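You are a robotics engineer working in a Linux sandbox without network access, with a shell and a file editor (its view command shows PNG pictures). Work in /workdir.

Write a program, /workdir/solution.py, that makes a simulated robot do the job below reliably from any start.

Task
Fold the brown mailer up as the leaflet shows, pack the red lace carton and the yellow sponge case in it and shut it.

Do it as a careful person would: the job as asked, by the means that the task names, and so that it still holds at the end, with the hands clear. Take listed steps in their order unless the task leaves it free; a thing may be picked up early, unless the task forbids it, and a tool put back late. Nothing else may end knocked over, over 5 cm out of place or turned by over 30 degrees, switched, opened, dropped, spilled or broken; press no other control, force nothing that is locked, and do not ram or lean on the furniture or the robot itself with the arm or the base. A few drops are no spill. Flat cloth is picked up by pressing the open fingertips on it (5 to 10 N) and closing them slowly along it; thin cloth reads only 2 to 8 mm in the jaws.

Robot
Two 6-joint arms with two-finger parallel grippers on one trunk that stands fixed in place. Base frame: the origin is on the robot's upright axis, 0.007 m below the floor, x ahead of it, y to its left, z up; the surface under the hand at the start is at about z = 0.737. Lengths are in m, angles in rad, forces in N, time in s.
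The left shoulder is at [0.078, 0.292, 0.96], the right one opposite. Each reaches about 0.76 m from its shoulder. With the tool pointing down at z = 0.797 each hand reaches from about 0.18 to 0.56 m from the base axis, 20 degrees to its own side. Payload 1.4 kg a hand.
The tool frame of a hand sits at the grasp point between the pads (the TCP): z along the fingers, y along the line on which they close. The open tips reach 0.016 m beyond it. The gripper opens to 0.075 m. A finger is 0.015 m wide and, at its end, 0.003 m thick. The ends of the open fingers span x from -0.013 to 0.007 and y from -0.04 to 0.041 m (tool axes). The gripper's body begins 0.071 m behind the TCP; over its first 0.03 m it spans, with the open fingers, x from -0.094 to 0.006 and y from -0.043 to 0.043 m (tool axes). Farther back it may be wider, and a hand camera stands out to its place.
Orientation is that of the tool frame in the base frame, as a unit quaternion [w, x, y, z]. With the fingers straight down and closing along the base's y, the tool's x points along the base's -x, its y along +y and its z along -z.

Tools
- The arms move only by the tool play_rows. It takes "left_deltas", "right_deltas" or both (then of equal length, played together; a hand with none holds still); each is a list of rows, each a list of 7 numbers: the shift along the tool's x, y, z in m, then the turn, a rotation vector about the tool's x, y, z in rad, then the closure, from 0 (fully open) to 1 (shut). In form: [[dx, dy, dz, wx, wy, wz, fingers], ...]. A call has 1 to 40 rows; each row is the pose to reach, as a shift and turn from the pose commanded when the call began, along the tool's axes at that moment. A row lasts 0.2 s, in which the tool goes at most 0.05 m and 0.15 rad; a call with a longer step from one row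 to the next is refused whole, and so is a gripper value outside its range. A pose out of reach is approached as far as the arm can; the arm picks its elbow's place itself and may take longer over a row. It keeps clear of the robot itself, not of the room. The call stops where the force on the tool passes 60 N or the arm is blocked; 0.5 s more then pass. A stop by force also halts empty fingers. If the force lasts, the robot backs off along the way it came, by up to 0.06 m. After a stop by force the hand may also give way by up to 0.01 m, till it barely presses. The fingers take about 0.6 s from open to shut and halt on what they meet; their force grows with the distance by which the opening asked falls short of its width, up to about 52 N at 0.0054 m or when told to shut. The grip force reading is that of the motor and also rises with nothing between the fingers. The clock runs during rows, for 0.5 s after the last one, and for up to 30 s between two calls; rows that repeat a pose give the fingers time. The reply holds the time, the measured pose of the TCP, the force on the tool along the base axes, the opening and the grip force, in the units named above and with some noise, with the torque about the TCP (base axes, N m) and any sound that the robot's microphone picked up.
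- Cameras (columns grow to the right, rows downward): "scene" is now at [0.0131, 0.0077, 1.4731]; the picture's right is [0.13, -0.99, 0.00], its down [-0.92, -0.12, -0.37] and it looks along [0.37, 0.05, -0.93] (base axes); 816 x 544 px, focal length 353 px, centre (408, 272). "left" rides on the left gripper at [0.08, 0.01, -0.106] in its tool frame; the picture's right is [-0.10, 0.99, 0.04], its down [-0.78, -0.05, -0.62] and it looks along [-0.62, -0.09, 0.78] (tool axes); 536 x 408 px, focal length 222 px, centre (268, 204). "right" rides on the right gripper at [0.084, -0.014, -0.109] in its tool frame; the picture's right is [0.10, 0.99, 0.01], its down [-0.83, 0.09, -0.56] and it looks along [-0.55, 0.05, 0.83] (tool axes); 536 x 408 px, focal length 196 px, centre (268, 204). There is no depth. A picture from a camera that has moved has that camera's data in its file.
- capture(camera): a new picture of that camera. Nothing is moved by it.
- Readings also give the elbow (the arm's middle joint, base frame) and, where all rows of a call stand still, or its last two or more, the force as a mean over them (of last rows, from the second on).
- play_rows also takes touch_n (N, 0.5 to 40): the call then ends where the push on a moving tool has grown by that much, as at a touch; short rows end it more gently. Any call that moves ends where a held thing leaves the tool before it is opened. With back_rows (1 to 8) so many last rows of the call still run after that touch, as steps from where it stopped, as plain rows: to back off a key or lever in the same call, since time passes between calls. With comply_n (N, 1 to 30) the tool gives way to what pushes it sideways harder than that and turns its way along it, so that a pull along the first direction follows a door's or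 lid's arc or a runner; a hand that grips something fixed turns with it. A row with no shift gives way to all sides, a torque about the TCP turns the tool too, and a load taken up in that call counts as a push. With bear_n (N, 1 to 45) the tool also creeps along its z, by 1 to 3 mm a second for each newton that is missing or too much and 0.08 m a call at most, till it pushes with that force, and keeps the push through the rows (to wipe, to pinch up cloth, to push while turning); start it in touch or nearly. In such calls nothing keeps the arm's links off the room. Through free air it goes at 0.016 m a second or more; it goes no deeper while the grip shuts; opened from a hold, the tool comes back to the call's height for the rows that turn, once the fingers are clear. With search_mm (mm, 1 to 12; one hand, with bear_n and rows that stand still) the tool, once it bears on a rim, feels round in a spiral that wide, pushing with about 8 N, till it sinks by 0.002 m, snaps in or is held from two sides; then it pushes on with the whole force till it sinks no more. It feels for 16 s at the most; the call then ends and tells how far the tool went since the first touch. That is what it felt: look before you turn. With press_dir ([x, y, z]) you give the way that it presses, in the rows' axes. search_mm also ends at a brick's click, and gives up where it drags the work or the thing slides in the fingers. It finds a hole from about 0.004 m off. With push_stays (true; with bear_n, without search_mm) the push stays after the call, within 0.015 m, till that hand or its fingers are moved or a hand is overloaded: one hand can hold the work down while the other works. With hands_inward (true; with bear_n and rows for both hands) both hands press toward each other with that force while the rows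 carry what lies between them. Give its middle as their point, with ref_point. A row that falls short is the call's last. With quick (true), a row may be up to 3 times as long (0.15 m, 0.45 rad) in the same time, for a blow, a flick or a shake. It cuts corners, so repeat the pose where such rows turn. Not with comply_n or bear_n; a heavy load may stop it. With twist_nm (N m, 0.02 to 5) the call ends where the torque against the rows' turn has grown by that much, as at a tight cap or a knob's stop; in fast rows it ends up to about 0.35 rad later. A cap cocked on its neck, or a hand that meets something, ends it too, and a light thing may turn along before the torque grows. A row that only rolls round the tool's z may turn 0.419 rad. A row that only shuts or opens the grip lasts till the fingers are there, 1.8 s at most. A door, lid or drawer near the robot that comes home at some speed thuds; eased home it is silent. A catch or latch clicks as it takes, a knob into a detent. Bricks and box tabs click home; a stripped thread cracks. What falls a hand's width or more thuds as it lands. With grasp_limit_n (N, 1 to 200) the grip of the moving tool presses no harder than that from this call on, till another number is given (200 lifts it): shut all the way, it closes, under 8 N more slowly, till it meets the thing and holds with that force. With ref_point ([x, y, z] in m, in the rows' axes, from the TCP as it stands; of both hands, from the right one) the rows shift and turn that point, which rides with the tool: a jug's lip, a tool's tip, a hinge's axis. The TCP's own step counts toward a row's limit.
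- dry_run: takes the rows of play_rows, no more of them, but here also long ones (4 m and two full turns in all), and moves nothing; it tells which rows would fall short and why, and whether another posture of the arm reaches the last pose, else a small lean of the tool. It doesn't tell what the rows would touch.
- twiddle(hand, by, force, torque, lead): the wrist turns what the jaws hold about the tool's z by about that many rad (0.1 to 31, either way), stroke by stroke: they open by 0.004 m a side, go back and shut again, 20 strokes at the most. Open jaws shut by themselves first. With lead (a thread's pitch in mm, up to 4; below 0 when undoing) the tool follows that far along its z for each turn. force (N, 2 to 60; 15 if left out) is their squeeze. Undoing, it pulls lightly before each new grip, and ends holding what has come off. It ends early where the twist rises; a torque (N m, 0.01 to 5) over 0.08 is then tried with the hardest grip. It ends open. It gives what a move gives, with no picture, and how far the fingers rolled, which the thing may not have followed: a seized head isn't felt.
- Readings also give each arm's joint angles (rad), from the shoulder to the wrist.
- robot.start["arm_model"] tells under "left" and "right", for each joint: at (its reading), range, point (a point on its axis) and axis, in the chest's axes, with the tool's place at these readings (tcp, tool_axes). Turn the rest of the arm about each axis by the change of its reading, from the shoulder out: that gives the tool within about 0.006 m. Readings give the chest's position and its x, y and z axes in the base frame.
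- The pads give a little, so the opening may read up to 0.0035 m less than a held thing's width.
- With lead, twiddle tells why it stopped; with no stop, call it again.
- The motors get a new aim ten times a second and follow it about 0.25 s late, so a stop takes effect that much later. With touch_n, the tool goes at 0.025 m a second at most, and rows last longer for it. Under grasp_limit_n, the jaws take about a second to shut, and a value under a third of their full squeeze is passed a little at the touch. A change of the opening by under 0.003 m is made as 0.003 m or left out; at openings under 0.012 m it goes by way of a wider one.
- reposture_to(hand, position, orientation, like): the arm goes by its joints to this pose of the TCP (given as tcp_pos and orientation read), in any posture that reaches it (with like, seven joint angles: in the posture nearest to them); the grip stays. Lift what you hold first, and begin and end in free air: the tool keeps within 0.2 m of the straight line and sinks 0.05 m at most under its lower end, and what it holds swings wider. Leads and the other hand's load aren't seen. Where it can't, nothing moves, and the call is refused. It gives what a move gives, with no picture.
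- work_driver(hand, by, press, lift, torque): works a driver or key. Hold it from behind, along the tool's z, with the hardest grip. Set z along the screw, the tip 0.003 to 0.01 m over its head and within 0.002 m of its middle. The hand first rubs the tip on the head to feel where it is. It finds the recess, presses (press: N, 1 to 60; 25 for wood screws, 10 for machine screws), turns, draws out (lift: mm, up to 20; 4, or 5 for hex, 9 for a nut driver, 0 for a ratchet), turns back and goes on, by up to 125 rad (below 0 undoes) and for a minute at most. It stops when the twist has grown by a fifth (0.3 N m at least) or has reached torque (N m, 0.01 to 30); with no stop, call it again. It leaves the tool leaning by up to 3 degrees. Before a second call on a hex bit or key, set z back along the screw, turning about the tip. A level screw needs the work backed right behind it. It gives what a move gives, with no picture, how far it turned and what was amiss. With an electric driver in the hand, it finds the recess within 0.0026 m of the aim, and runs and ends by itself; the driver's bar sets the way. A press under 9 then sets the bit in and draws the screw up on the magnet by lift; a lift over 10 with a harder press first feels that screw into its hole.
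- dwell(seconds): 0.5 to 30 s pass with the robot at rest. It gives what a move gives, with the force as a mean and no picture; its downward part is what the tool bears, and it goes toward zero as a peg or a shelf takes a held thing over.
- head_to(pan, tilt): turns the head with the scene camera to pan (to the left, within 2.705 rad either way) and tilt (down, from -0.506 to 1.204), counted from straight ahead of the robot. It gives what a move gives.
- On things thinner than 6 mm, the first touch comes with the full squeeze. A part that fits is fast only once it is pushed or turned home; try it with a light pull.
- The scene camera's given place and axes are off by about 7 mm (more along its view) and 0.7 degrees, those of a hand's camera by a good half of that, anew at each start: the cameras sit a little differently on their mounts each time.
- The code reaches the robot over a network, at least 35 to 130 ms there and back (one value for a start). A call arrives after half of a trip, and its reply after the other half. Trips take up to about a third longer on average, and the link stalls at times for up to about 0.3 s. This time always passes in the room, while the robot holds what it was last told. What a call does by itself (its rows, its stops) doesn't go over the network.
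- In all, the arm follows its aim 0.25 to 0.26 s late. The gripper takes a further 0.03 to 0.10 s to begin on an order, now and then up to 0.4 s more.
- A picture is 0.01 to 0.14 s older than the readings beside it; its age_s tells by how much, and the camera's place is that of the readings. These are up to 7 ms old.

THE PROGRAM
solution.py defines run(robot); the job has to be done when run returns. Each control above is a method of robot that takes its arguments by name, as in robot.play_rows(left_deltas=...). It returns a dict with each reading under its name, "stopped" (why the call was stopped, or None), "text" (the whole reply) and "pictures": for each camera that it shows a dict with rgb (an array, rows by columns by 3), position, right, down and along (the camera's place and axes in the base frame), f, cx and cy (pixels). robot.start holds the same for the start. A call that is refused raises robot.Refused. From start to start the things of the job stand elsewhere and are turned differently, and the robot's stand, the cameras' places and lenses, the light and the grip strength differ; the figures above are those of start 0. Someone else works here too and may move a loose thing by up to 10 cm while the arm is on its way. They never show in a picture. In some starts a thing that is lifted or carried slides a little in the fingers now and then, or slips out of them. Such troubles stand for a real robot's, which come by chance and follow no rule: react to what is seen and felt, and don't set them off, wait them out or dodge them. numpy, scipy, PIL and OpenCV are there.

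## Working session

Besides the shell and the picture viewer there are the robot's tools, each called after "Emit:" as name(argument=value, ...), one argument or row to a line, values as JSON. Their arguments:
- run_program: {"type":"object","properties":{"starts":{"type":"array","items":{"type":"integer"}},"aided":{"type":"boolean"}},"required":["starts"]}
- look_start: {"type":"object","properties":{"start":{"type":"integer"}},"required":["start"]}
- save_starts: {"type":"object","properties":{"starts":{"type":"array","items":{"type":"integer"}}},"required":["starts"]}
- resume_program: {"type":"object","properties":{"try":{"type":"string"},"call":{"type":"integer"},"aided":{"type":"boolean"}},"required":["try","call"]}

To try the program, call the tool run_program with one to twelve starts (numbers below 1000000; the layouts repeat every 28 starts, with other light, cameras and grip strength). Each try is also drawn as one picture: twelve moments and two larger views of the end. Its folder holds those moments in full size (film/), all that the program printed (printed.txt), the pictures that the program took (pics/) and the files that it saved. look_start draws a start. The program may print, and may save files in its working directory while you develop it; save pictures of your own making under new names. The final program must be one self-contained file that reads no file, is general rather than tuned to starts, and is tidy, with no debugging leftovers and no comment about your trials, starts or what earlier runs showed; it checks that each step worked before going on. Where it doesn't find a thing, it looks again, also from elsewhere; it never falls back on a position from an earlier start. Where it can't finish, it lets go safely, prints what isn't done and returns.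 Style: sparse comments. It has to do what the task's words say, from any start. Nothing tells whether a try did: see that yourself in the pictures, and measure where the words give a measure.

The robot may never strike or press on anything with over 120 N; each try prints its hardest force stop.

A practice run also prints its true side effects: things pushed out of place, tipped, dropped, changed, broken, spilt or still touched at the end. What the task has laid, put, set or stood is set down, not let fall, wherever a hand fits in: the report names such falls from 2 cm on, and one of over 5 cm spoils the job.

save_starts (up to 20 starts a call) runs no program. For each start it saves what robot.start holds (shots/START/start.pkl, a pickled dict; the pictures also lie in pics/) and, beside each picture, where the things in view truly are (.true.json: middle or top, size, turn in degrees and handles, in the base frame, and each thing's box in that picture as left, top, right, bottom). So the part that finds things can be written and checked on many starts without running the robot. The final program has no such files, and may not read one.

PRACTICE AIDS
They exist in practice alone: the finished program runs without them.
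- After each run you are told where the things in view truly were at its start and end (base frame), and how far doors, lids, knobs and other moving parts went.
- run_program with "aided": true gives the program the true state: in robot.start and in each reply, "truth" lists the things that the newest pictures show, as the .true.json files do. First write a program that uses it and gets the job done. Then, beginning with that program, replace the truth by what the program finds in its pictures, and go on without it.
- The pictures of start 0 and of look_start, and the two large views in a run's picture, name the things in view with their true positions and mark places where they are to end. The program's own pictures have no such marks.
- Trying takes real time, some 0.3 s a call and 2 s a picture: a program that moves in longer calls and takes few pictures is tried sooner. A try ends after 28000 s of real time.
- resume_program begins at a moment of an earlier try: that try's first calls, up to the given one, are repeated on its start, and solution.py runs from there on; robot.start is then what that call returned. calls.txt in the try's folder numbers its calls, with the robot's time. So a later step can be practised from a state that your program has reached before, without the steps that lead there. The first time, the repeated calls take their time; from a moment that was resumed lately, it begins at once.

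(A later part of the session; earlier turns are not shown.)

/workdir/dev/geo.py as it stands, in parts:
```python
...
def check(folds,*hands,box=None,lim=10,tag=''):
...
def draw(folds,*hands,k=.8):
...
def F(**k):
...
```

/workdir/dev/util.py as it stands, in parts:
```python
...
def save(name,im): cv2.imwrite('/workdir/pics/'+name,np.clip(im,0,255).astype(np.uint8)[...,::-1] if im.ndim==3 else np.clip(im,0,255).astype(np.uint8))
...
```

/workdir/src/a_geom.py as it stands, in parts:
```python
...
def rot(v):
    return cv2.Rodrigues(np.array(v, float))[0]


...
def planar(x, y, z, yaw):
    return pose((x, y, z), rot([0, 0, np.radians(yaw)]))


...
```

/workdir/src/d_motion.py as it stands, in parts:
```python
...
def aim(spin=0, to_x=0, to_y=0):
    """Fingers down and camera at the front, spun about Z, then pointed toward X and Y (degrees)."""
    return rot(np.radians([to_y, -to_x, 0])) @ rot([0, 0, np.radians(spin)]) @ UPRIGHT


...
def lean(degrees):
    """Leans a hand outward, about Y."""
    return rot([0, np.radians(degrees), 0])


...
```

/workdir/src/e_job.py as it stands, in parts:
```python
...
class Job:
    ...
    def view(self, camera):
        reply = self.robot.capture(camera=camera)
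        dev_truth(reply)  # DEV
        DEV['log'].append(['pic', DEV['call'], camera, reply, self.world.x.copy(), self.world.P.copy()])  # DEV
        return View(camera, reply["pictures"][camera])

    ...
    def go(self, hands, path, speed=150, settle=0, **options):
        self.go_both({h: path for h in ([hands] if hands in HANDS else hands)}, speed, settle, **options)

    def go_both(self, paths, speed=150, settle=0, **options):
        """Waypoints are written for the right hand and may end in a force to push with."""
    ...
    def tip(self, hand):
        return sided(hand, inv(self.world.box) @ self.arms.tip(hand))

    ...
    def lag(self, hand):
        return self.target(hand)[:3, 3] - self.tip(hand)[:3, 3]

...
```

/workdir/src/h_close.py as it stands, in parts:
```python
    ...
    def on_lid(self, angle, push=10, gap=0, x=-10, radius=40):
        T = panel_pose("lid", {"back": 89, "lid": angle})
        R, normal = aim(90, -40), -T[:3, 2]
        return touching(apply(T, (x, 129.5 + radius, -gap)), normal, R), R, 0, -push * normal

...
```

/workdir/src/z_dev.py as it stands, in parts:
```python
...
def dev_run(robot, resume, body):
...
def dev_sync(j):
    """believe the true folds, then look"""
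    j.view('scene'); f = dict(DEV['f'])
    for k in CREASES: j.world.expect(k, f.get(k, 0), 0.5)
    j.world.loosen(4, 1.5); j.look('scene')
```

```bash
cd /workdir && cat src/f_fold.py src/h_close.py src/z_dev.py dev/x.py dev/build.sh
```

```text
    def press(self, hand, xy, R, height=100):
        self.go(hand, [((*xy, height), R, 0), ((*xy, 12), R, 0)])
        self.go(hand, [((*xy, -4), R, 0), ((*xy, 0), R, 0, (0, 0, -25))], 40)

    def hold_floor(self, hand, x, y, tilt):
        self.press(hand, (x, y), aim(0, -tilt, 5))

    def leave(self, hand):
        T = self.tip(hand)
        self.go(hand, [((*T[:2, 3], 100), T[:3, :3], self.arms.opening[hand]), ((210, 0, 110), aim(0, 0, 10), 0)])

    def pry(self, hand, y):
        """Lifts a flat ear by the friction of one pad on its edge, until its crease takes a set."""
        R = lean(7) @ aim(0, 0, 8 * (y > 0))
        to_centre = MAX_OPENING / 2 * R[:, 1]

        def pad(radius, angle, z, force=(0, 0, 0)):
            return polar(radius, angle) + (105, y, z) + to_centre, R, MAX_OPENING, force

        self.go(hand, [pad(69, 0, 90), pad(69, 0, 12)])
        self.go(hand, [pad(69, 0, -4), pad(69, 0, -4, (0, 0, -12))], 40)
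        table = (self.tip(hand)[:3, 3] - to_centre)[2]
        self.go(hand, [pad(60, 0, table, (-10, 0, -10))], 50)
        self.go(hand, [pad(60, 0, table, (-10, 0, 2))], 4)
        self.go(hand, [pad(60, a, table, polar(-10, a)) for a in np.linspace(5, 32, 6)], 15, 15)
        held = np.linalg.norm(self.lag(hand)) > 10
        self.go(hand, [pad(75, 32, 0), pad(75, 32, 30)], 80)
        return held

    def pinch_back_ear(self, hand, wall, to_y):
        """Gives the hand's waypoint as a function of the back wall's angle and the mailer's tipping."""
        grip = inv(panel_pose("back", {"back": wall}))[:3, :3] @ aim(0, 0, to_y)

        def holding(angle, tipping=np.eye(4), opening=0, above=0):
            T = tipping @ panel_pose("back", {"back": angle}) @ pose((105, 102, 36), grip) @ pose((0, 0, -above))
            return T[:3, 3], T[:3, :3], opening

        p, R, _ = holding(wall, above=45)
        self.go(hand, [(p + (0, -15, 25), aim(0, 0, to_y + 8), 40), (p, R, 40), holding(wall, opening=40)], 120)
        self.go(hand, [holding(wall)], settle=2)
        return holding

    def start_walls(self, hand):
        """Tips the floor up from the held front wall, then lowers it from the back wall."""
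        self.press(OTHER[hand], (60, -82), aim(90, -10, 0))
        holding = self.pinch_back_ear(hand, 0, 3)
        self.go(hand, [holding(0, panel_pose("front", {"front": -a})) for a in (10, 20, 30, 40, 48)], 70, 15)
        self.go(OTHER[hand], [((60, -82, 25), aim(90, -10, 0), 0)])
        self.go(hand, [holding(54 - a, panel_pose("front", {"front": -a})) for a in (40, 30, 20, 10, 0)], 70)
        self.press(OTHER[hand], (60, -35), aim(90, -10, 0), 25)
        self.go(hand, [holding(38), holding(24), holding(24, opening=40), holding(24, opening=40, above=55)], 70)

    def crease(self, hand, hinge, grip, top, tilts):
        """Gets under a pried panel and bends it over."""
        def finger(point, angle):
            return apply(hinge, point), hinge[:3, :3] @ lean(np.interp(angle, (20, 70), tilts)) @ grip, 0

        self.go(hand, [finger((78, 0, 60), 0), finger((75, 0, 1), 0)], 100)
        arc = [finger(polar(48, a, 2), a) for a in np.linspace(12, top, 10)]
        self.go(hand, [finger((55, 0, 1), 0)], 40)
        self.go(hand, arc[:3], 40)
        self.go(hand, arc[3:6], 40)
        self.go(hand, arc[6:], 40, 25)
        self.go(hand, arc[:3:-1] + [finger((40, 0, 90), 50)], 100)

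    def turn_front_ears(self, top):
        def holding(angle, opening=0, above=0):
            T = panel_pose("right front ear", {"front": 85, "right front ear": angle})
            T = T @ pose((140, -103 - above, 1.5), rot([np.pi / 2, 0, 0]) @ aim(-90, -8))
            return T[:3, 3], T[:3, :3], opening

        self.go(HANDS, [holding(10, 60, 70), holding(10, 60)], 120)
        self.go(HANDS, [holding(10)], settle=2)
        for hand in HANDS:
            self.go(hand, [holding(a) for a in np.linspace(20, top, 10)], 60, 20)
            self.go(hand, [holding(a) for a in (125, 105, 85)], 100)
        self.go(HANDS, [holding(85, 40), holding(85, 40, 70)], 100)

    def raise_back(self, hand, wall, top, to_y):
        holding = self.pinch_back_ear(hand, wall, to_y)
        self.go(hand, [holding(a) for a in np.linspace(wall, top, 6)[1:]], 70, 15)
        return holding

    def roll_side(self, hand, lower):
        def fingers(point, tilt, opening=0, to_y=30):
            R = lean(tilt) @ aim(0, 0, to_y)
            return point + (0, 8, 0) - opening / 2 * R[:, 1], R, opening

        def rising(angle, out=0):
            return fingers(polar(132, angle) + (107 + out, 0, -12), 35, 0, np.interp(angle, (15, 50), (10, 30)))

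        def over(angle):
            tilt = np.interp(angle, (180, 210, 240, 270), (30, 25, 15, 0))
            point = polar(6.8, 45 + angle / 2) + polar(45, angle, 2) + (108.3, 0, 64.5)
            return fingers(point, tilt, MAX_OPENING if angle < 170 else (110 - point[0]) / cosd(tilt))

        p, R, _ = rising(15, 22)
        self.go(hand, [(p + (0, 0, 70), R, 0), (p, R, 0), rising(15)], 120)
        lower()
        self.go(hand, [rising(a) for a in (25, 40, 55, 70)], 60)
        self.go(hand, [over(a) for a in (90, 110, 135, 160, 180, 195, 210, 225, 240)], 40)
        return self.click_tabs(hand)

    def squeeze_side(self, hand):
        """Brings the inner wall up to the ears; the roll of the jaws lifts its tabs over the floor."""
        R = aim(0, 0, 30)
        for low in (20, 15, 12, 12):
            self.go(hand, [((97, 10, low), lean(-3) @ R, 26), ((104, 10, low + 3), R, 12)], 10)
            self.go(hand, [((105, 10, low + 3), R, 0)], settle=2)
            if self.arms.width(hand) < 12:
                return True
        return False

    def click_tabs(self, hand):
        """The palm bears on the ridge while the jaws work the tabs over their slots."""
        def bearing(opening, push):
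            return (105, 22, 26), aim(0, 0, 50), opening, (0, 0, -push), PALM

        self.arms.heard = ""
        if not self.squeeze_side(hand):
            return False
        self.go(hand, [((105, 10, 25), aim(0, 0, 30), 13), ((105, 22, 32), aim(0, 0, 50), 13)], 40)
        push = 5
        for newtons in (28, 35, 41):
            self.go(hand, [bearing(0, push - 20 if push > 20 else 0)], 30, 3)
            for opening in (8.5, 8.5, 8.5, 8.5, 12, 0, 12):
                if "click" not in self.arms.heard:
                    self.go(hand, [bearing(opening, push)], 30, 2)
                    push += np.clip(0.7 * (newtons - self.arms.force(hand)[2]), -10, 14)
        self.go(hand, [bearing(14, push - 5)], 30, 2)
        self.go(hand, [((105, 22, 32), aim(0, 0, 50), 22), ((105, 8, 25), aim(0, 0, 30), 22)], 40)
        return "click" in self.arms.heard

    def pinch(self, hand, p, R, opening=36, approach=60):
        p = np.array(p, float)
        self.go(hand, [(p - approach * R[:, 2], R, opening), (p, R, opening)], 120)
        self.go(hand, [(p, R, 0)], settle=2)

    def release(self, hand, opening=36, retreat=60):
        T = self.tip(hand)
        p, R = T[:3, 3], T[:3, :3]
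        self.go(hand, [(p, R, self.arms.opening[hand]), (p, R, opening), (p, R, opening), (p - retreat * R[:, 2], R, opening)], 100)

    def crease_wing(self, hand, top):
        def finger(angle, radius=45, push=4, gap=1.5):
            R = rot([0, 0, -np.radians(min(angle, 90))]) @ aim(90, -40)
            R = lean(np.interp(angle, (30, 90, 145), (0, 15, 20))) @ R
            normal = np.array([sind(angle), cosd(angle), 0])
            point = (97, 68, 150) + radius * np.array([cosd(angle), -sind(angle), 0]) + gap * normal
            return touching(point, normal, R), R, 0, -push * normal

        self.go(hand, [finger(0, 110, 0, 22), finger(0, 45, 0, 22)])
        self.go(hand, [finger(a) for a in np.linspace(10, 90, 6)], 50)
        self.go(hand, [finger(a) for a in np.linspace(100, top, 5)], 50, 25)
        self.go(hand, [finger(a, push=0) for a in (120, 95, 70)] + [finger(60, 90, 0, 30)], 80)

    def crease_tuck(self, hand, top):
        def holding(lid, tuck):
            T = panel_pose("tuck", {"back": 89, "lid": lid, "tuck": tuck})
            T = T @ pose((60, 288, 1.5), rot([-np.pi / 2, 0, 0]) @ aim(90, -42))
            return T[:3, 3], T[:3, :3], 0

        self.pinch(hand, *holding(0, 0)[:2], approach=50)
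        self.go(hand, [holding(-0.28 * a, a) for a in np.linspace(15, top, 7)], 60, 5)
        self.go(hand, [holding(-10, 75), holding(10, 55)], 60)
        self.release(hand, retreat=50)

    def on_lid(self, angle, push=10, gap=0, x=-10, radius=40):
        T = panel_pose("lid", {"back": 89, "lid": angle})
        R, normal = aim(90, -40), -T[:3, 2]
        return touching(apply(T, (x, 129.5 + radius, -gap)), normal, R), R, 0, -push * normal

    def on_tuck(self, lid, angle, push=4, gap=0, radius=25):
        T = panel_pose("tuck", {"back": 89, "lid": lid, "tuck": angle})
        R, normal = rot([np.radians(np.interp(lid + angle, (110, 180), (0, 28))), 0, 0]) @ aim(90, -40), -T[:3, 2]
        return touching(apply(T, (25, 259.2 + radius, -gap)), normal, R), R, 0, -push * normal


import pickle, time, os
np.set_printoptions(precision=1, suppress=True, linewidth=200)
DEV = dict(n=0, log=[], verbose=True, call=0, out=None)
_print = print
def print(*a, **k):
    k['file'] = DEV['out']; k['flush'] = True
    _print(*a, **k)
class Counted:
    def __init__(s, r): s.r = r; s.start = r.start; s.Refused = r.Refused
    def __getattr__(s, n):
        def f(**k):
            out = getattr(s.r, n)(**k); DEV['call'] += 1
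            return out
        return f
def dev_played(arms, rows):
    r = arms.reply
    DEV['log'].append(('play', DEV['call'], {k: v for k, v in r.items() if k != 'pictures'}, dict(arms.command), dict(arms.opening), arms.world.x.copy(), arms.world.P.copy()))
    extra = [l for l in r['text'].split('\n') if not l.startswith(('left_', 'right_', 'left joints', 'right joints', 'chest', 'head', 'time_s', 'stops so far'))]
    B = inv(arms.world.box)
    s = '#%d t%.0f' % (DEV['call'], r['time_s'])
    for h in HANDS:
        p = (B @ arms.tip(h))[:3, 3]; e = p - (B @ arms.target(h))[:3, 3]
        if h in rows or np.linalg.norm(e - DEV.get('e' + h, e)) > 1.5:
            DEV['e' + h] = e
            s += ' | %s %s e%s F%s w%.0f' % (h[0].upper() if h in rows else h[0], p.round(0).astype(int).tolist(), e.round(0).astype(int).tolist(), (B[:3, :3] @ r[h + '_contact_force']).round(0).astype(int).tolist(), arms.width(h))
    f = dev_names(r.get('truth', [])); was = DEV.setdefault('f', {})
    ch = {k: f[k] for k in CREASES if k in f and abs(f[k] - was.get(k, 0)) > 0.9}; was.update(ch)
    for t in r.get('truth', []):
        if t['name'] == 'brown mailer':
            m = (t['centre'], t['yaw'], t['tilt'])
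            if m != DEV.get('m'): s += ' BOX%s %s %s' % m
            DEV['m'] = m
    if DEV['verbose'] or extra: print(s.replace(', ', ','), dev_short(ch), *extra)
def dev_names(truth):
    return {t['name'].replace('brown mailer ', '').replace(' wall', '').replace('lid wing', 'wing').replace(' flap', ''): t['now'] for t in truth if 'now' in t}
def dev_draw(world, view, im=None, k=1):
    im = view.rgb.copy() if im is None else im
    C = world.camera(view)[0]
    poses = world.box @ panel_poses(world.folds)
    pts = np.einsum('nij,nj->ni', poses[EDGE_PANEL, :3, :3], EDGE_POINT) + poses[EDGE_PANEL, :3, 3]
    vis = first_hit(poses, C[:3, 3], pts)[0] > np.linalg.norm(pts - C[:3, 3], axis=1) - 4
    uv = view.project(C, pts[vis])
    for u in uv[view.shows(uv)]: cv2.circle(im, tuple(np.round((u + .5) * k - .5).astype(int)), 0 if k == 1 else 1, (0, 255, 255), -1)
    return im
def dev_seen(world, view, uv, agree):
    DEV['n'] += 1
    im = dev_draw(world, view)
    for u, a in zip(uv, agree): cv2.circle(im, tuple(np.round(u).astype(int)), 1, (255, 0, 255) if a else (255, 0, 0), -1)
    cv2.imwrite('seen_%02d.jpg' % DEV['n'], im[..., ::-1])
    print('  seen', DEV['n'], view.camera, agree.sum(), 'of', len(uv), world.x[world.PLACE], dev_short({k: v for k, v in world.folds.items() if abs(v) > 1}))
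def dev_short(f):
    return ' '.join('%s=%.0f' % (k.replace('left ', 'L').replace('right ', 'R').replace('front ear', 'fe').replace('back ear', 'be'), v) for k, v in f.items())
def dev_truth(r):
    if 'truth' not in r: return
    f = {}
    for t in r['truth']:
        n = t['name'].replace('brown mailer ', '').replace(' wall', '').replace('lid wing', 'wing').replace(' flap', '')
        if 'now' in t: f[n] = t['now']
        if n == 'brown mailer': print('  TRUE', t['centre'], t['yaw'], 'tilt', t['tilt'], end=' ')
    print(dev_short({k: f[k] for k in CREASES if k in f and abs(f[k]) > 0.6})); DEV.setdefault('f', {}).update(f)
    return f
def dev_run(robot, resume, body):
    DEV['out'] = open('log.txt', 'w')
    robot = Counted(robot)
    if resume:
        run, call = resume; DEV['call'] = call
        log = pickle.load(open('/workdir/runs/%s/log.pkl' % run, 'rb'))
        if run.startswith('006'): log = log[:1] + [(e[0], e[1] - 1, *e[2:]) for e in log[1:]]
        robot.start = log[0][3]
    job = Job(robot)
    if resume:
        job.world.mount, job.world.hues = log[0][1:3]
        e = [e for e in log if e[0] == 'play' and e[1] <= call][-1]
        job.arms.command, job.arms.opening, job.arms.reply = dict(e[3]), dict(e[4]), e[2]
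        if e[2]['stopped'] or run.startswith('048'): job.arms.command = {h: tcp_reading(e[2], h) for h in HANDS}
        for e in log[1:]:
            if e[1] <= call and e[0] == 'play': DEV.setdefault('f', {}).update(dev_names(e[2].get('truth', [])))
        e = [e for e in log[1:] if e[1] <= call][-1]
        job.world.x, job.world.P = e[-2].copy(), e[-1].copy()
    DEV['log'].append(('head', job.world.mount, job.world.hues, robot.start))
    if resume: DEV['log'] += [e for e in log[1:] if e[1] <= call and e[0] == 'play']
    try:
        body(job)
    except Exception:
        import traceback; print(''.join(l for l in traceback.format_exc().splitlines(True) if not l.strip().startswith(('~', '^'))))
    pickle.dump(DEV['log'], open('log.pkl', 'wb'))
def dev_tr(j, cam='scene'):
    v = j.view(cam); return v
def dev_f(j, cam):
    j.view(cam)
    r = DEV['log'][-1][3]
    return {t['name'].replace('brown mailer ', '').replace(' wall', '').replace('lid wing', 'wing').replace(' flap', ''): t['now'] for t in r['truth'] if 'now' in t}
def dev_dry(robot, deltas):
    r = robot.dry_run(**deltas)
    if r['text'] not in DEV.setdefault('dry', set()): print('DRY', {k: v for k, v in r.items() if k != 'truth'})
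    DEV['dry'].add(r['text'])
def dev_look(j, h):
    a = j.tip(h); j.look(h); b = j.tip(h)
    print('   tip moved', between(a, b)[:3], np.degrees(between(a, b)[3:]), 'play', j.world.x[j.world.PLAY][:3], np.degrees(j.world.x[j.world.PLAY][3:]))
def dev_sync(j):
    """believe the true folds, then look"""
    j.view('scene'); f = dict(DEV['f'])
    for k in CREASES: j.world.expect(k, f.get(k, 0), 0.5)
    j.world.loosen(4, 1.5); j.look('scene')
def body(j):
    HIGH=((190,20,205),aim(90,-50),0)
    for hand,top in (('right',158),):
        j.go(HANDS,[HIGH])
        j.pinch(OTHER[hand],(64,69,180),aim(90,-52),approach=75)
        j.crease_wing(hand,top); j.view('scene')
        j.release(OTHER[hand],retreat=75)
    j.go('left',[((170,-60,170),aim(90,-45),0)]); j.go('right',[((130,50,230),aim(90,-45),0)])
    dev_sync(j)
    j.pinch('left',(68,-67,49),aim(90,-48))
    j.crease_tuck('right',105); j.view('scene')
    j.go('right',[((120,20,260),aim(90,-45,15),0),j.on_tuck(0,55,0,25)]); j.view('scene')
    j.go('right',[j.on_tuck(a,60) for a in (0,8,15)],40); j.view('scene')
    j.release('left',retreat=90)
    for a in (25,35,44,52): j.go('right',[j.on_tuck(a,65)],40)
    j.view('scene'); j.view('left'); assert DEV['f']['lid']>40
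    j.go('left',[((160,30,150),aim(90,-40),0),j.on_lid(52,0,30,100),j.on_lid(52,0,15)]); j.go('left',[j.on_lid(52,8)],30)
    for a,f in ((80,5),(95,7),(112,8)): j.go('right',[j.on_tuck(52,a,f,0,35)],40)
    j.view('right')
    for a in (58,64,70): j.go_both({'right':[j.on_tuck(a,112,8,0,35)],'left':[j.on_lid(a,12)]},30)
    j.view('right')
    j.go('right',[j.on_tuck(70,100,0,20,10),j.on_lid(70,0,25,65,145),j.on_lid(72,0,15,65,120)],60)
    j.go('right',[j.on_lid(78,5,0,65,120)],30)
    j.go('left',[j.on_lid(75,0,40,100)],60)
    j.go('right',[j.on_lid(90,5,0,65,120)],30)
    j.go('right',[j.on_lid(90,15,0,65,120)],30,30)
    j.go('right',[j.on_lid(90,0,60,65,120)],30); j.view('left'); j.view('scene')
def run(robot): dev_run(robot, ('049_start13',225), body)
#!/bin/bash
# usage: build.sh exp.py
cd /workdir && cat src/a_geom.py src/b_model.py src/c_world.py src/d_motion.py src/e_job.py src/[f-y]_*.py src/z_dev.py dev/$1 > solution.py && python3 -m py_compile solution.py
```

```bash
cd /workdir && cat dev/geo.py dev/fake.py dev/show.py dev/side.py dev/log; ls runs | tail -20; cat runs/050_start13/log.txt | cut -c1-260
```

```text
import sys,os; sys.path.insert(0,'/workdir'); sys.path.insert(0,'/workdir/dev')
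from solution import *
from builtins import print
import util
from scipy.spatial import cKDTree
def xmin(d): return -np.interp(d,[0,52,60,66,87],[11,51,68,93,93])
def parts(w):
    P={}
    for s in (1,-1):
        P['f%+d'%s]=np.array([(x,s*(w/2+y),-d) for d in np.arange(0,82,3.) for x in np.linspace(4,xmin(d),int((4-xmin(d))/3)+1) for y in np.linspace(0,3+.27*d,2+int(d/15))])
    P['body']=np.array([(x,y,-d) for d in np.arange(81,118,6.) for x in np.linspace(6,-94,21) for y in np.linspace(-43,43,18)])
    P['wrist']=np.array([(-44+33*cosd(a),33*sind(a),-d) for d in np.arange(117,215,8.) for a in range(0,360,15)])
    P['cam']=np.array([(84+x,y,-130+z) for x in (-14,-7,0,7,14) for y in np.linspace(-25,25,9) for z in (-14,-7,0,7,14)]+[(x,0,-135) for x in range(-10,80,4)])
    return P
def dist_panel(name,T,pts):
    q=apply(inv(T),pts); o=PANELS[name][3][:,:2]; a,b=o,np.roll(o,-1,0)
    t=np.clip(((q[:,None,:2]-a)*(b-a)).sum(2)/((b-a)**2).sum(1),0,1)
    d=np.linalg.norm(q[:,None,:2]-a-t[...,None]*(b-a),axis=2).min(1)*~in_polygon(PANELS[name][3],q)
    return np.hypot(d,q[:,2]-1.5)-1.5
BOX=planar(390,0,732,-90)
def check(folds,*hands,box=None,lim=10,tag=''):
    box=BOX if box is None else box
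    poses=panel_poses(folds); clouds=[]; out=tag
    for h,p,R,w in hands:
        T=sided(h,pose(p,R)); P=parts(w); W={k:apply(T,v) for k,v in P.items()}; clouds.append(np.vstack(list(W.values())))
        q=joints_for(h,box@T@inv(TIP)); out+=' %s jm%.2f'%(h[0].upper(),joint_margin(q))
        if not np.isnan(q).any():
            _,pts,ax=chain(h,q); a5=ax[4]*SIDE[h]; u=ax[3]; v5=np.cross(a5,u)
            W['motor']=apply(inv(box),[pts[4]+d*a5+33*(cosd(a)*u+sind(a)*v5) for d in range(0,101,10) for a in range(0,360,20)]); P['motor']=0*W['motor']-180
        cx,wx=apply(box@T,(84,0,-125))[0],apply(box@T,(-44,0,-182))[0]
        if cx<205: out+=' CAM%.0f'%cx
        if wx<210: out+=' WRIST%.0f'%wx
        for k,v in W.items():
            i=v[:,2].argmin()
            if v[i,2]<lim and P[k][i,2]<-3: out+=' %s/table=%.0f'%(k,v[i,2])
            for n,Tp in zip(NAMES,poses):
                d=dist_panel(n,Tp,v); i=d.argmin()
                if d[i]<lim: out+=' %s/%s=%.0f@%.0f'%(k,dev_short({n:0})[:-2],d[i],-P[k][d<max(d[i],0)+.01,2].min())
    if len(clouds)>1: out+=' hands %.0f'%cKDTree(clouds[0]).query(clouds[1])[0].min()
    print(out)
def draw(folds,*hands,k=.8):
    poses=panel_poses(folds); ims=[]
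    for ax,lo,hi in (((0,2),(-260,-10),(260,290)),((1,2),(-220,-10),(230,290)),((0,1),(-260,-170),(260,130))):
        im=np.full((int((hi[1]-lo[1])*k),int((hi[0]-lo[0])*k),3),255,np.uint8)
        px=lambda v:np.round(np.c_[(v[:,ax[0]]-lo[0])*k,(hi[1]-v[:,ax[1]])*k]).astype(np.int32)
        for (h,p,R,w),c in zip(hands,((120,120,255),(60,190,60))):
            for v in parts(w).values():
                for u in px(apply(sided(h,pose(p,R)),v)): cv2.circle(im,tuple(u),0,c,-1)
        for n,T in zip(NAMES,poses): cv2.polylines(im,[px(apply(T,PANELS[n][3]))],True,(170,60,0),1)
        ims.append(im)
    return np.hstack(ims)
def F(**k):
    f={}
    for a,v in k.items():
        n={'fe':'front ear','be':'back ear'}
        if a[0] in 'LRB':
            for h in HANDS:
                if a[0] in (h[0].upper(),'B'):
                    if a[1:]=='side':
                        for m,x in zip(('outer','top','inner'),v): f[h+' '+m]=x
                    else: f[h+' '+n.get(a[1:],a[1:])]=v
        else: f[a]=v
    return f
def on(name,folds,p,R):
    T=panel_poses(folds)[NAMES.index(name)]@pose(p,R); return T[:3,3],T[:3,:3]
# ideal robot: checks reach, body and hand-hand clearance of solution.py offline
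import sys,os; sys.path.insert(0,'/workdir/dev'); os.makedirs('/tmp/fake',exist_ok=True); os.chdir('/tmp/fake')
import geo, solution as S, numpy as np, pickle, re
from scipy.spatial import cKDTree
class Fake:
    class Refused(Exception): pass
    def __init__(s):
        m=re.search(r"dev_run\(robot, \('(\w+)',(\d+)\)",open('/workdir/solution.py').read())
        L=pickle.load(open('/workdir/runs/%s/log.pkl'%m[1],'rb')); e=[e for e in L if e[0]=='play' and e[1]<=int(m[2])+m[1].startswith('006')][-1]
        s.T,s.w,s.start,s.t,s.n=dict(e[3]),dict(e[4]),None,0,int(m[2])
        if e[2]['stopped'] or m[1][:3]=='048': s.T={h:S.tcp_reading(e[2],h) for h in S.HANDS}
    def capture(s,camera): s.n+=1; return {}
    def play_rows(s,**k):
        s.n+=1; T0=dict(s.T); n=len(k.get('left_deltas') or k['right_deltas']); s.t+=.2*n+.7; worst={}
        for i in range(n):
            cl=[]
            for h in S.HANDS:
                if h+'_deltas' in k:
                    r=np.array(k[h+'_deltas'][i]); T=T0[h]@S.pose(1000*r[:3],S.rot(r[3:6])); d=S.between(s.T[h],T)
                    assert np.linalg.norm(d[:3])<50 and np.linalg.norm(d[3:])<.15,d
                    s.T[h]=T; s.w[h]=75*(1-r[6])
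                T=s.T[h]@S.TIP; P=geo.parts(s.w[h]); cl.append(S.apply(T,np.vstack(list(P.values()))[::5]))
                for name,v in P.items():
                    v=S.apply(T,v); v=v[(v[:,2]>785)&(v[:,2]<890)]
                    if len(v): worst[h+' '+name]=min(worst.get(h+' '+name,99),v[:,0].min()-175)
            worst['hands']=min(worst.get('hands',99),cKDTree(cl[0]).query(cl[1],distance_upper_bound=40)[0].min()-15)
        bad={k:round(v) for k,v in worst.items() if v<10}
        if bad: print('call',s.n,bad)
        r=dict(stopped=None,text='',time_s=s.t)
        for h in S.HANDS:
            x,y,z,w=S.Rotation.from_matrix(s.T[h][:3,:3]).as_quat()
            r.update({h+'_tcp_pos':s.T[h][:3,3]/1000,h+'_orientation':[w,x,y,z],h+'_width':max(s.w[h],2)/1000,h+'_contact_force':[0,0,0]})
        return r
S.dev_sync=lambda j:(j.view(0),j.view(0))
S.Job.view=S.Job.look=lambda s,c,*a,**k: s.robot.capture(camera=c) or 100
f=Fake(); S.run(f); t=open('log.txt').read(); i=t.find('Traceback'); print('fake ok, %.0f s'%f.t if i<0 else t[max(0,i-330):])
#!/usr/bin/env python3
import sys,glob,os; sys.path.insert(0,'/workdir/dev')
from util import *
# show.py [run] [slice] [cols] [scale] [seen]
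a=sys.argv[1:]+[None]*5
run=sorted(glob.glob('/workdir/runs/'+(a[0] if a[0] not in (None,'-') else '*')))[-1]
fs=sorted(glob.glob(run+'/seen_*.jpg')) if a[4] else [f for f in sorted(glob.glob(run+'/pics/*.png')) if not os.path.basename(f).startswith('000')]
if a[1] and a[1]!='-': fs=eval('fs[%s]'%a[1]) if ':' in a[1] else [fs[int(i)] for i in a[1].split(',')]
ims=[]
for f in fs:
    im=cv2.imread(f)[...,::-1]
    im=im[20:428,140:676] if im.shape[1]>600 else im[::-1,::-1]
    k=float(a[3] or .75); im=cv2.resize(im,None,fx=k,fy=k,interpolation=cv2.INTER_AREA if k<1 else cv2.INTER_CUBIC)
    im=(255*(im/255.)**.8).astype(np.uint8)
    cv2.putText(im,os.path.basename(f)[:-4],(3,14),0,.5,(255,255,0),1); ims.append(im)
if ims: save('a.jpg',grid(ims,int(a[2] or 3)))
import pickle,sys,glob,numpy as np
run=sorted(glob.glob('/workdir/runs/'+sys.argv[1]+'*'))[-1]
L=pickle.load(open(run+'/log.pkl','rb')); h=sys.argv[3] if len(sys.argv)>3 else 'right'
c=lambda a:np.cos(np.radians(a)); s=lambda a:np.sin(np.radians(a))
for e in L:
    if e[0]=='play' and e[1]>=int(sys.argv[2]):
        f={t['name'][13:]:t['now'] for t in e[2]['truth'] if 'now' in t}
        try: o,t,i=f[h+' outer wall'],f[h+' wall top'],f[h+' inner wall']
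        except KeyError: continue
        X=108.3+63*c(o)+6.8*c(o+t)+65*c(o+t+i); z=1.5+63*s(o)+6.8*s(o+t)+65*s(o+t+i)
        print(e[1],o,t,i,'sum %.1f tab X %.1f z %.2f'%(o+t+i,X,z-1.5*abs(c(o+t+i))),'w %.1f g %.0f'%(1000*e[2][h+'_width'],e[2][h+'_gripper_force']),'f/b',f.get('front wall'),f.get('back wall'),'ears',f.get(h+' front ear'),f.get(h+' back ear'))
#!/bin/bash
d=$(ls -d /workdir/runs/${1:-*} | tail -1); echo $d; cut -c1-260 $d/log.txt
031_start13
032_start13
033_start13
034_start13
035_start13
036_start13
037_start13
038_start13
039_start13
040_start13
041_start13
042_start13
043_start13
044_start13
045_start13
046_start13
047_start13
048_start13
049_start13
050_start13
#226 t499 | L [-189,21,206] e[1,1,1] F[2,-5,0] w0 | R [190,19,207] e[0,-1,2] F[0,3,1] w0 BOX[0.409,0.007,0.733] -94.0 0 Lwing=88
#227 t502 | L [-64,70,182] e[0,1,2] F[-1,0,2] w36 
#228 t503 | L [-64,69,182] e[0,0,2] F[0,1,2] w2 BOX[0.411,0.006,0.734] -94.0 1 
#229 t505 | R [146,91,151] e[1,-2,3] F[0,-1,0] w0 BOX[0.413,0.006,0.733] -94.0 0 
#230 t510 | R [94,18,153] e[2,-2,2] F[4,-3,-1] w0 Rwing=97
#231 t517 | R [57,44,154] e[3,-6,0] F[3,-4,1] w0 BOX[0.414,0.007,0.733] -93.0 0 Rwing=152
#232 t520 | R [172,3,150] e[0,-2,2] F[-1,5,0] w0 Rwing=88
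  TRUE [0.414, 0.007, 0.733] -93.0 tilt 0 Lbe=90 Lwing=87 Ltop=91 Linner=88 Rfe=90 Rbe=90 Rwing=88 Router=90 Rtop=89 Rinner=90
#234 t523 | L [-124,69,229] e[0,0,1] F[1,-8,-2] w36 
#235 t524 | L [-169,-58,169] e[1,2,-1] F[-1,4,-1] w0 
#236 t527 | R [132,48,232] e[2,-2,2] F[1,-6,-2] w0 
  TRUE [0.414, 0.007, 0.733] -93.0 tilt 0 Lbe=90 Lwing=87 Louter=90 Ltop=91 Linner=88 Rbe=90 Rwing=88 Router=90 Rtop=89 Rinner=90
  TRUE [0.414, 0.007, 0.733] -93.0 tilt 0 Lbe=90 Lwing=87 Louter=90 Ltop=91 Linner=88 Rbe=90 Rwing=88 Router=90 Rtop=89 Rinner=90
  seen 1 scene 282 of 316 [411.5   8.9 734.5 -92.8] front=89 back=90 Lfe=90 Lbe=90 Lwing=87 Louter=89 Ltop=91 Linner=88 Rfe=90 Rbe=90 Rwing=89 Router=89 Rtop=89 Rinner=90
#239 t529 | L [-69,-65,50] e[-1,2,1] F[0,0,3] w36 
#240 t531 | L [-69,-65,50] e[-1,2,1] F[-1,0,1] w3 BOX[0.416,0.007,0.733] -93.0 0 
#241 t533 | R [61,67,227] e[1,-3,4] F[0,1,2] w36 
#242 t534 | R [61,69,225] e[1,-1,2] F[0,1,1] w2 lid=1 tuck=-2
#243 t539 | l [-68,-64,51] e[0,3,2] F[0,1,1] w3 | R [57,102,188] e[-3,-3,4] F[3,-3,3] w2 BOX[0.419,0.008,0.734] -92.0 0 back=85 lid=-19 tuck=99
#244 t541 | l [-69,-65,50] e[-1,2,1] F[-1,1,1] w3 | R [60,20,209] e[0,-1,3] F[-3,3,1] w2 BOX[0.416,0.007,0.735] -93.0 2 front=91 back=91 lid=4 tuck=57
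#245 t544 | R [94,-14,228] e[0,-1,4] F[-4,3,-1] w36 BOX[0.415,0.007,0.733] -93.0 0 lid=-1 tuck=52
  TRUE [0.415, 0.007, 0.733] -93.0 tilt 0 front=90 back=91 lid=-1 tuck=52 Lbe=90 Lwing=87 Louter=90 Ltop=91 Linner=88 Rfe=90 Rwing=88 Rtop=89
#247 t546 | R [29,67,236] e[2,-2,4] F[4,-9,-3] w0 
  TRUE [0.415, 0.007, 0.733] -93.0 tilt 0 front=90 back=91 lid=-1 tuck=52 Lbe=90 Lwing=87 Louter=90 Ltop=91 Linner=88 Rfe=90 Rwing=88 Rinner=90
#249 t549 | R [28,14,202] e[-3,5,5] F[-2,8,2] w0 lid=14 tuck=55
  TRUE [0.415, 0.007, 0.733] -93.0 tilt 0 front=90 back=91 lid=14 tuck=55 Lbe=90 Lwing=87 Louter=90 Ltop=91 Linner=88 Rfe=90 Rwing=88 Rtop=89
#251 t552 | L [-135,-66,109] e[0,0,-1] F[1,-1,-3] w37 
#252 t553 | R [28,-8,188] e[-3,4,5] F[-1,6,3] w0 lid=23 tuck=60
#253 t554 | R [28,-28,174] e[-3,3,6] F[-3,6,2] w0 lid=33
#254 t556 | R [29,-43,158] e[-3,2,6] F[-2,4,3] w0 lid=42
#255 t557 | R [29,-55,143] e[-3,1,6] F[-1,2,2] w0 lid=49
  TRUE [0.415, 0.007, 0.733] -93.0 tilt 0 front=90 lid=49 tuck=60 Lbe=90 Lwing=88 Louter=90 Ltop=91 Linner=88 Rfe=90 Rwing=88 Router=90 Rtop=89 Rinner=90
  TRUE [0.415, 0.007, 0.733] -93.0 tilt 0 front=90 lid=49 tuck=60 Lbe=90 Lwing=88 Louter=90 Ltop=91 Linner=88 Rfe=90 Rwing=88 Router=90 Rtop=89 Rinner=90
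#258 t560 | L [7,52,107] e[0,2,2] F[-1,-1,1] w0 
#259 t562 | L [8,41,90] e[6,19,7] F[-2,-1,3] w0 | r [29,-56,142] e[-2,-1,5] F[-1,2,2] w0 lid=50 tuck=56
#260 t563 | l [7,38,89] e[5,15,6] F[-1,1,4] w0 | R [31,-62,128] e[-2,-5,4] F[-3,2,1] w0 lid=56
#261 t564 | l [6,36,89] e[4,13,6] F[-1,-2,3] w0 | R [31,-59,120] e[-2,-13,1] F[0,-2,1] w0 lid=59 tuck=69
#262 t565 | R [30,-45,118] e[-2,-13,0] F[1,-3,4] w0 BOX[0.422,0.006,0.733] -91.0 0 lid=65 tuck=56
  TRUE [0.422, 0.006, 0.733] -91.0 tilt 0 front=90 lid=65 tuck=55 Lwing=88 Louter=90 Ltop=91 Linner=88 Rfe=90 Rwing=88 Router=90 Rtop=89 Rinner=90
#264 t566 | L [5,31,81] e[7,19,6] F[-2,-3,4] w0 | R [31,-38,111] e[0,-2,4] F[1,0,2] w0 lid=74 tuck=52
#265 t567 | L [5,31,79] e[8,18,8] F[2,8,3] w0 | R [31,-40,99] e[0,-2,3] F[0,1,2] w0 lid=78
#266 t568 | L [5,30,76] e[8,17,8] F[1,3,3] w0 | R [29,-40,87] e[0,-1,3] F[0,0,4] w0 lid=82
  TRUE [0.422, 0.006, 0.733] -91.0 tilt 0 front=90 lid=82 tuck=51 Lwing=89 Louter=90 Ltop=91 Linner=88 Rfe=90 Rwing=89 Router=90 Rtop=89 Rinner=90
#268 t571 | R [69,-41,125] e[1,-2,3] F[2,-2,1] w0 
#269 t573 | R [73,-55,96] e[0,-2,5] F[1,0,1] w0 
#270 t576 | L [-103,44,119] e[-1,1,0] F[1,6,1] w0 BOX[0.421,0.009,0.733] -90.0 0 lid=74
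#271 t577 | R [73,-61,70] e[1,-6,4] F[1,0,3] w0 lid=84
#272 t584 | R [82,-66,61] e[-2,-5,4] F[-1,-1,2] w0 
#273 t588 | R [68,-53,132] e[0,-2,1] F[1,-3,-1] w0 lid=55
  TRUE [0.421, 0.009, 0.733] -90.0 tilt 0 front=90 back=91 lid=55 tuck=51 Lwing=88 Louter=90 Ltop=91 Linner=88 Rwing=88 Router=90 Rtop=89 Rinner=90
  TRUE [0.421, 0.009, 0.733] -90.0 tilt 0 front=90 back=91 lid=55 tuck=51 Lwing=88 Louter=90 Ltop=91 Rwing=88 Router=90 Rtop=89
```

View /workdir/start0/pics/000_scene.png

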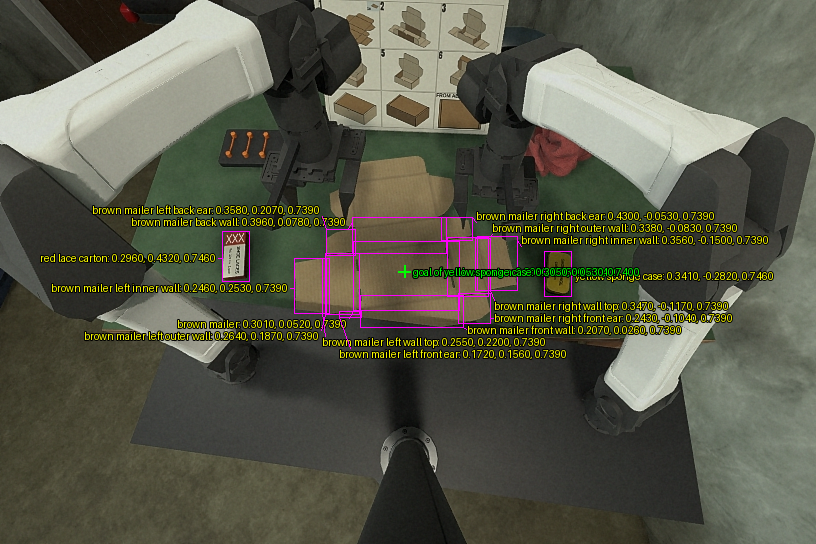

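```bash
cd /workdir && nproc; ls -la --time-style=full-iso runs/004_* runs/005_* | grep -E "runs/|printed|calls|pkl|log"; cat >> src/h_close.py <<'EOF'

    def flat_finger(self, point, overhang, opening, slant, facing=1):
        """Sets the end of one finger's outer face at a point; the face looks along Y times facing."""
        R = rot([-facing * np.radians(overhang), 0, 0]) @ lean(slant) @ aim(90, 0, 15 * facing)
        return point - (opening / 2 + 3) * np.sign(facing * R[1, 1]) * R[:, 1] + 3.5 * R[:, 0], R, opening
EOF
dev/build.sh x.py; cat > /tmp/t2.py <<'EOF'
import sys; sys.path.insert(0,'/workdir/dev')
from geo import *
import geo
def S(lid,tuck): return F(front=90,back=90,Bfe=90,Bbe=90,Bside=(90,90,90),Bwing=89,lid=lid,tuck=tuck)
ff=lambda *a,**k: Job.flat_finger(None,*a,**k)
ims=[]
for bx in (planar(360,0,732,-90),planar(421,9,732,-90)):
  B=('left',*ff((0,69,42),-3,0,50,-1))
  for lid,tuck,p,o in ((50,52,(15,-112,115),20),(52,80,(15,-80,85),10),(56,108,(15,-57,72),0),(60,108,(15,-58,56),-8)):
    A=('right',*ff(p,o,40,25))
    check(S(lid,tuck),A,B,box=bx)
    if bx[0,3]>400 and lid in(50,60): ims.append(draw(S(lid,tuck),A,B))
  for lid,tuck in ((55,108),(72,108)):
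    B=('left',*Job.on_lid(None,lid,0,0,45,90)[:3]); check(S(lid,tuck),A,B,box=bx)
ims.append(draw(S(lid,tuck),A,B))
util.save('a.jpg',np.vstack(ims))
EOF
python3 /tmp/t2.py
```

```text
2
runs/004_start1:
-rw-r--r--  1 agent agent     1275 1970-01-01 00:00:00.000000000 +0000 calls.txt
-rw-r--r--  1 agent agent 25103576 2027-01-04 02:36:48.035595999 +0000 log.pkl
-rw-r--r--  1 agent agent        0 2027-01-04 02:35:27.366656770 +0000 printed.txt
runs/004_start13:
-rw-r--r--  1 agent agent     1275 1970-01-01 00:00:00.000000000 +0000 calls.txt
-rw-r--r--  1 agent agent 25103750 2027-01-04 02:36:49.355596055 +0000 log.pkl
-rw-r--r--  1 agent agent        0 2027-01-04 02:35:27.728363759 +0000 printed.txt
runs/005_start13:
-rw-r--r--  1 agent agent     2298 1970-01-01 00:00:00.000000000 +0000 calls.txt
-rw-r--r--  1 agent agent 30804497 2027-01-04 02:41:32.431607995 +0000 log.pkl
-rw-r--r--  1 agent agent        0 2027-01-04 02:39:15.179676015 +0000 printed.txt
runs/005_start21:
-rw-r--r--  1 agent agent     2295 1970-01-01 00:00:00.000000000 +0000 calls.txt
-rw-r--r--  1 agent agent 30806708 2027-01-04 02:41:30.539607915 +0000 log.pkl
-rw-r--r--  1 agent agent        0 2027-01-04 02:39:14.044068943 +0000 printed.txt
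 R jm0.92 L jm0.62 f+1/back=4@0 f+1/lid=9@12 f-1/back=1@0 f-1/lid=2@42 hands 141
 R jm0.82 f-1/tuck=-1@30 L jm0.62 f+1/back=4@0 f+1/lid=9@12 f-1/back=1@0 f-1/lid=2@42 hands 121
 R jm0.73 f-1/front=6@0 f-1/tuck=-1@18 L jm0.62 f+1/back=4@0 f+1/lid=9@12 f-1/back=1@0 f-1/lid=2@42 hands 114
 R jm0.62 WRIST210 f-1/front=-1@15 f-1/tuck=1@21 L jm0.62 f+1/back=4@0 f+1/lid=9@12 f-1/back=1@0 f-1/lid=2@42 hands 127
 R jm0.62 WRIST210 f-1/front=-1@15 f-1/tuck=4@33 L jm0.94 f+1/lid=4@0 f-1/lid=2@0 hands 60
 R jm0.62 WRIST210 f-1/front=-1@15 f-1/lid=6@54 f-1/tuck=-1@6 L jm0.92 f+1/lid=3@0 f-1/lid=2@0 hands 39
 R jm0.92 L jm0.24 f+1/back=4@0 f+1/lid=9@12 f-1/back=1@0 f-1/lid=2@42 hands 141
 R jm1.03 f-1/tuck=-1@30 L jm0.24 f+1/back=4@0 f+1/lid=9@12 f-1/back=1@0 f-1/lid=2@42 hands 121
 R jm0.93 f-1/front=6@0 f-1/tuck=-1@18 L jm0.24 f+1/back=4@0 f+1/lid=9@12 f-1/back=1@0 f-1/lid=2@42 hands 114
 R jm0.80 f-1/front=-1@15 f-1/tuck=1@21 L jm0.24 f+1/back=4@0 f+1/lid=9@12 f-1/back=1@0 f-1/lid=2@42 hands 127
 R jm0.80 f-1/front=-1@15 f-1/tuck=4@33 L jm0.91 f+1/lid=4@0 f-1/lid=2@0 hands 60
 R jm0.80 f-1/front=-1@15 f-1/lid=6@54 f-1/tuck=-1@6 L jm0.91 f+1/lid=3@0 f-1/lid=2@0 hands 39
```

View /workdir/pics/a.jpg

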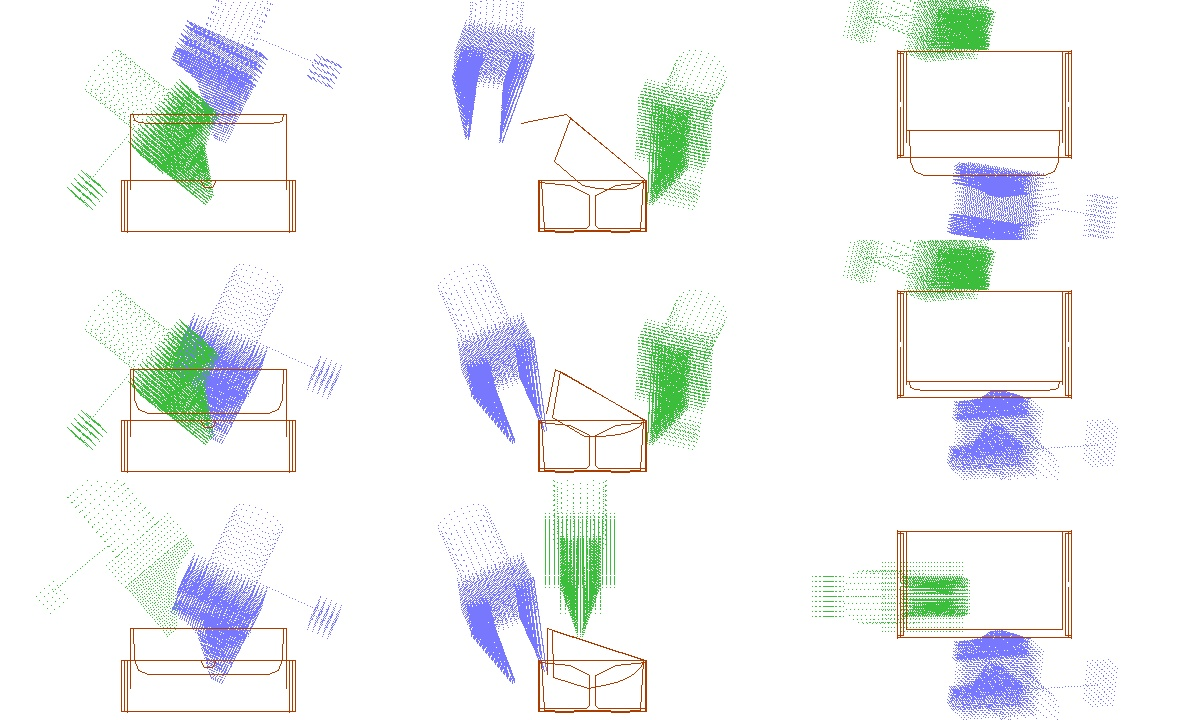

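```bash
cd /workdir && cat >> src/e_job.py <<'EOF'

    def insist(self, goals, tries=1, speed=40):
        """Moves on to waypoints, making up for the lag that the readings show."""
        for _ in range(tries):
            self.go_both({h: [(p + np.clip(self.lag(h), -30, 30), R, opening)]
                          for h, (p, R, opening) in goals.items()}, speed)
            if all(np.linalg.norm(self.tip(h)[:3, 3] - goals[h][0]) < 2 for h in goals):
                return True
        return False
EOF
cat > dev/x.py <<'EOF'
def body(j):
    ff=j.flat_finger
    j.go_both({'left':[((160,60,170),aim(90,-45),0)],'right':[((150,-90,190),aim(90,-25),40)]})
    dev_sync(j)
    B=ff((-15,69,42),-3,0,50,-1)
    j.go_both({'left':[ff((0,90,110),-3,0,50,-1),ff((-15,82,42),-3,0,50,-1),B],'right':[ff((60,-125,160),20,40,25),ff((25,-112,112),20,40,25)]},100)
    j.view('right')
    for p,o in (((25,-95,104),20),((25,-82,96),16),((25,-70,86),10),((25,-60,76),3)):
        j.insist({'left':B,'right':ff(p,o,40,25)})
    j.insist({'left':B,'right':ff((25,-57,71),-3,40,25)},3)
    j.view('right'); j.view('scene')
    j.insist({'left':B,'right':ff((25,-57,57),-3,40,25)},2)
    j.view('right')
    j.go_both({'left':[B],'right':[ff((25,-58,56),-5,40,25)]},30)
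    j.go('left',[ff((0,80,90),-3,0,50,-1),j.on_lid(55,0,30,45,85)],80)
    for a in (55,62,68,73): j.go('left',[j.on_lid(a,4,0,45,85)],30)
    j.view('right')
    j.go('right',[ff((25,-60,72),-5,40,25),ff((25,-85,90),0,40,25),ff((90,-95,110),10,40,25)],30)
    j.view('right')
    for a in (80,86,90): j.go('left',[j.on_lid(a,8,0,45,95)],30)
    j.go('left',[j.on_lid(90,20,0,45,95)],30,30)
    j.view('right')
    j.go('left',[j.on_lid(90,0,40,45,95)],30,15); j.view('right'); j.view('scene')
    j.go('left',[j.on_lid(90,0,40,45,95)],30,35); j.view('right')
def run(robot): dev_run(robot, ('050_start13',273), body)
EOF
dev/build.sh x.py && python3 dev/fake.py
```

```text
#274 t2 | L [-160,60,170] e[0,0,0] F[0,0,0] w2 | R [150,-90,190] e[0,0,0] F[0,0,0] w40  
Traceback (most recent call last):
  File "/workdir/solution.py", line 900, in dev_run
    body(job)
  File "/workdir/solution.py", line 927, in body
    j.go_both({'left':[ff((0,90,110),-3,0,50,-1),ff((-15,82,42),-3,0,50,-1),B],'right':[ff((60,-125,160),20,40,25),ff((25,-112,112),20,40,25)]},100)
  File "/workdir/solution.py", line 588, in go_both
    self.arms.move(np.eye(4), tracks, speed, settle, **options)
  File "/workdir/solution.py", line 525, in move
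    rows = {h: [(self.world.command_for(h, T @ inv(TIP)), opening)
  File "/workdir/solution.py", line 331, in command_for
    T = nudged(T, between(self.true_tcp(hand, T), wanted))
  File "/workdir/solution.py", line 325, in true_tcp
    raise Failed(f"a pose is out of the {hand} arm's reach")
solution.Failed: a pose is out of the left arm's reach
```

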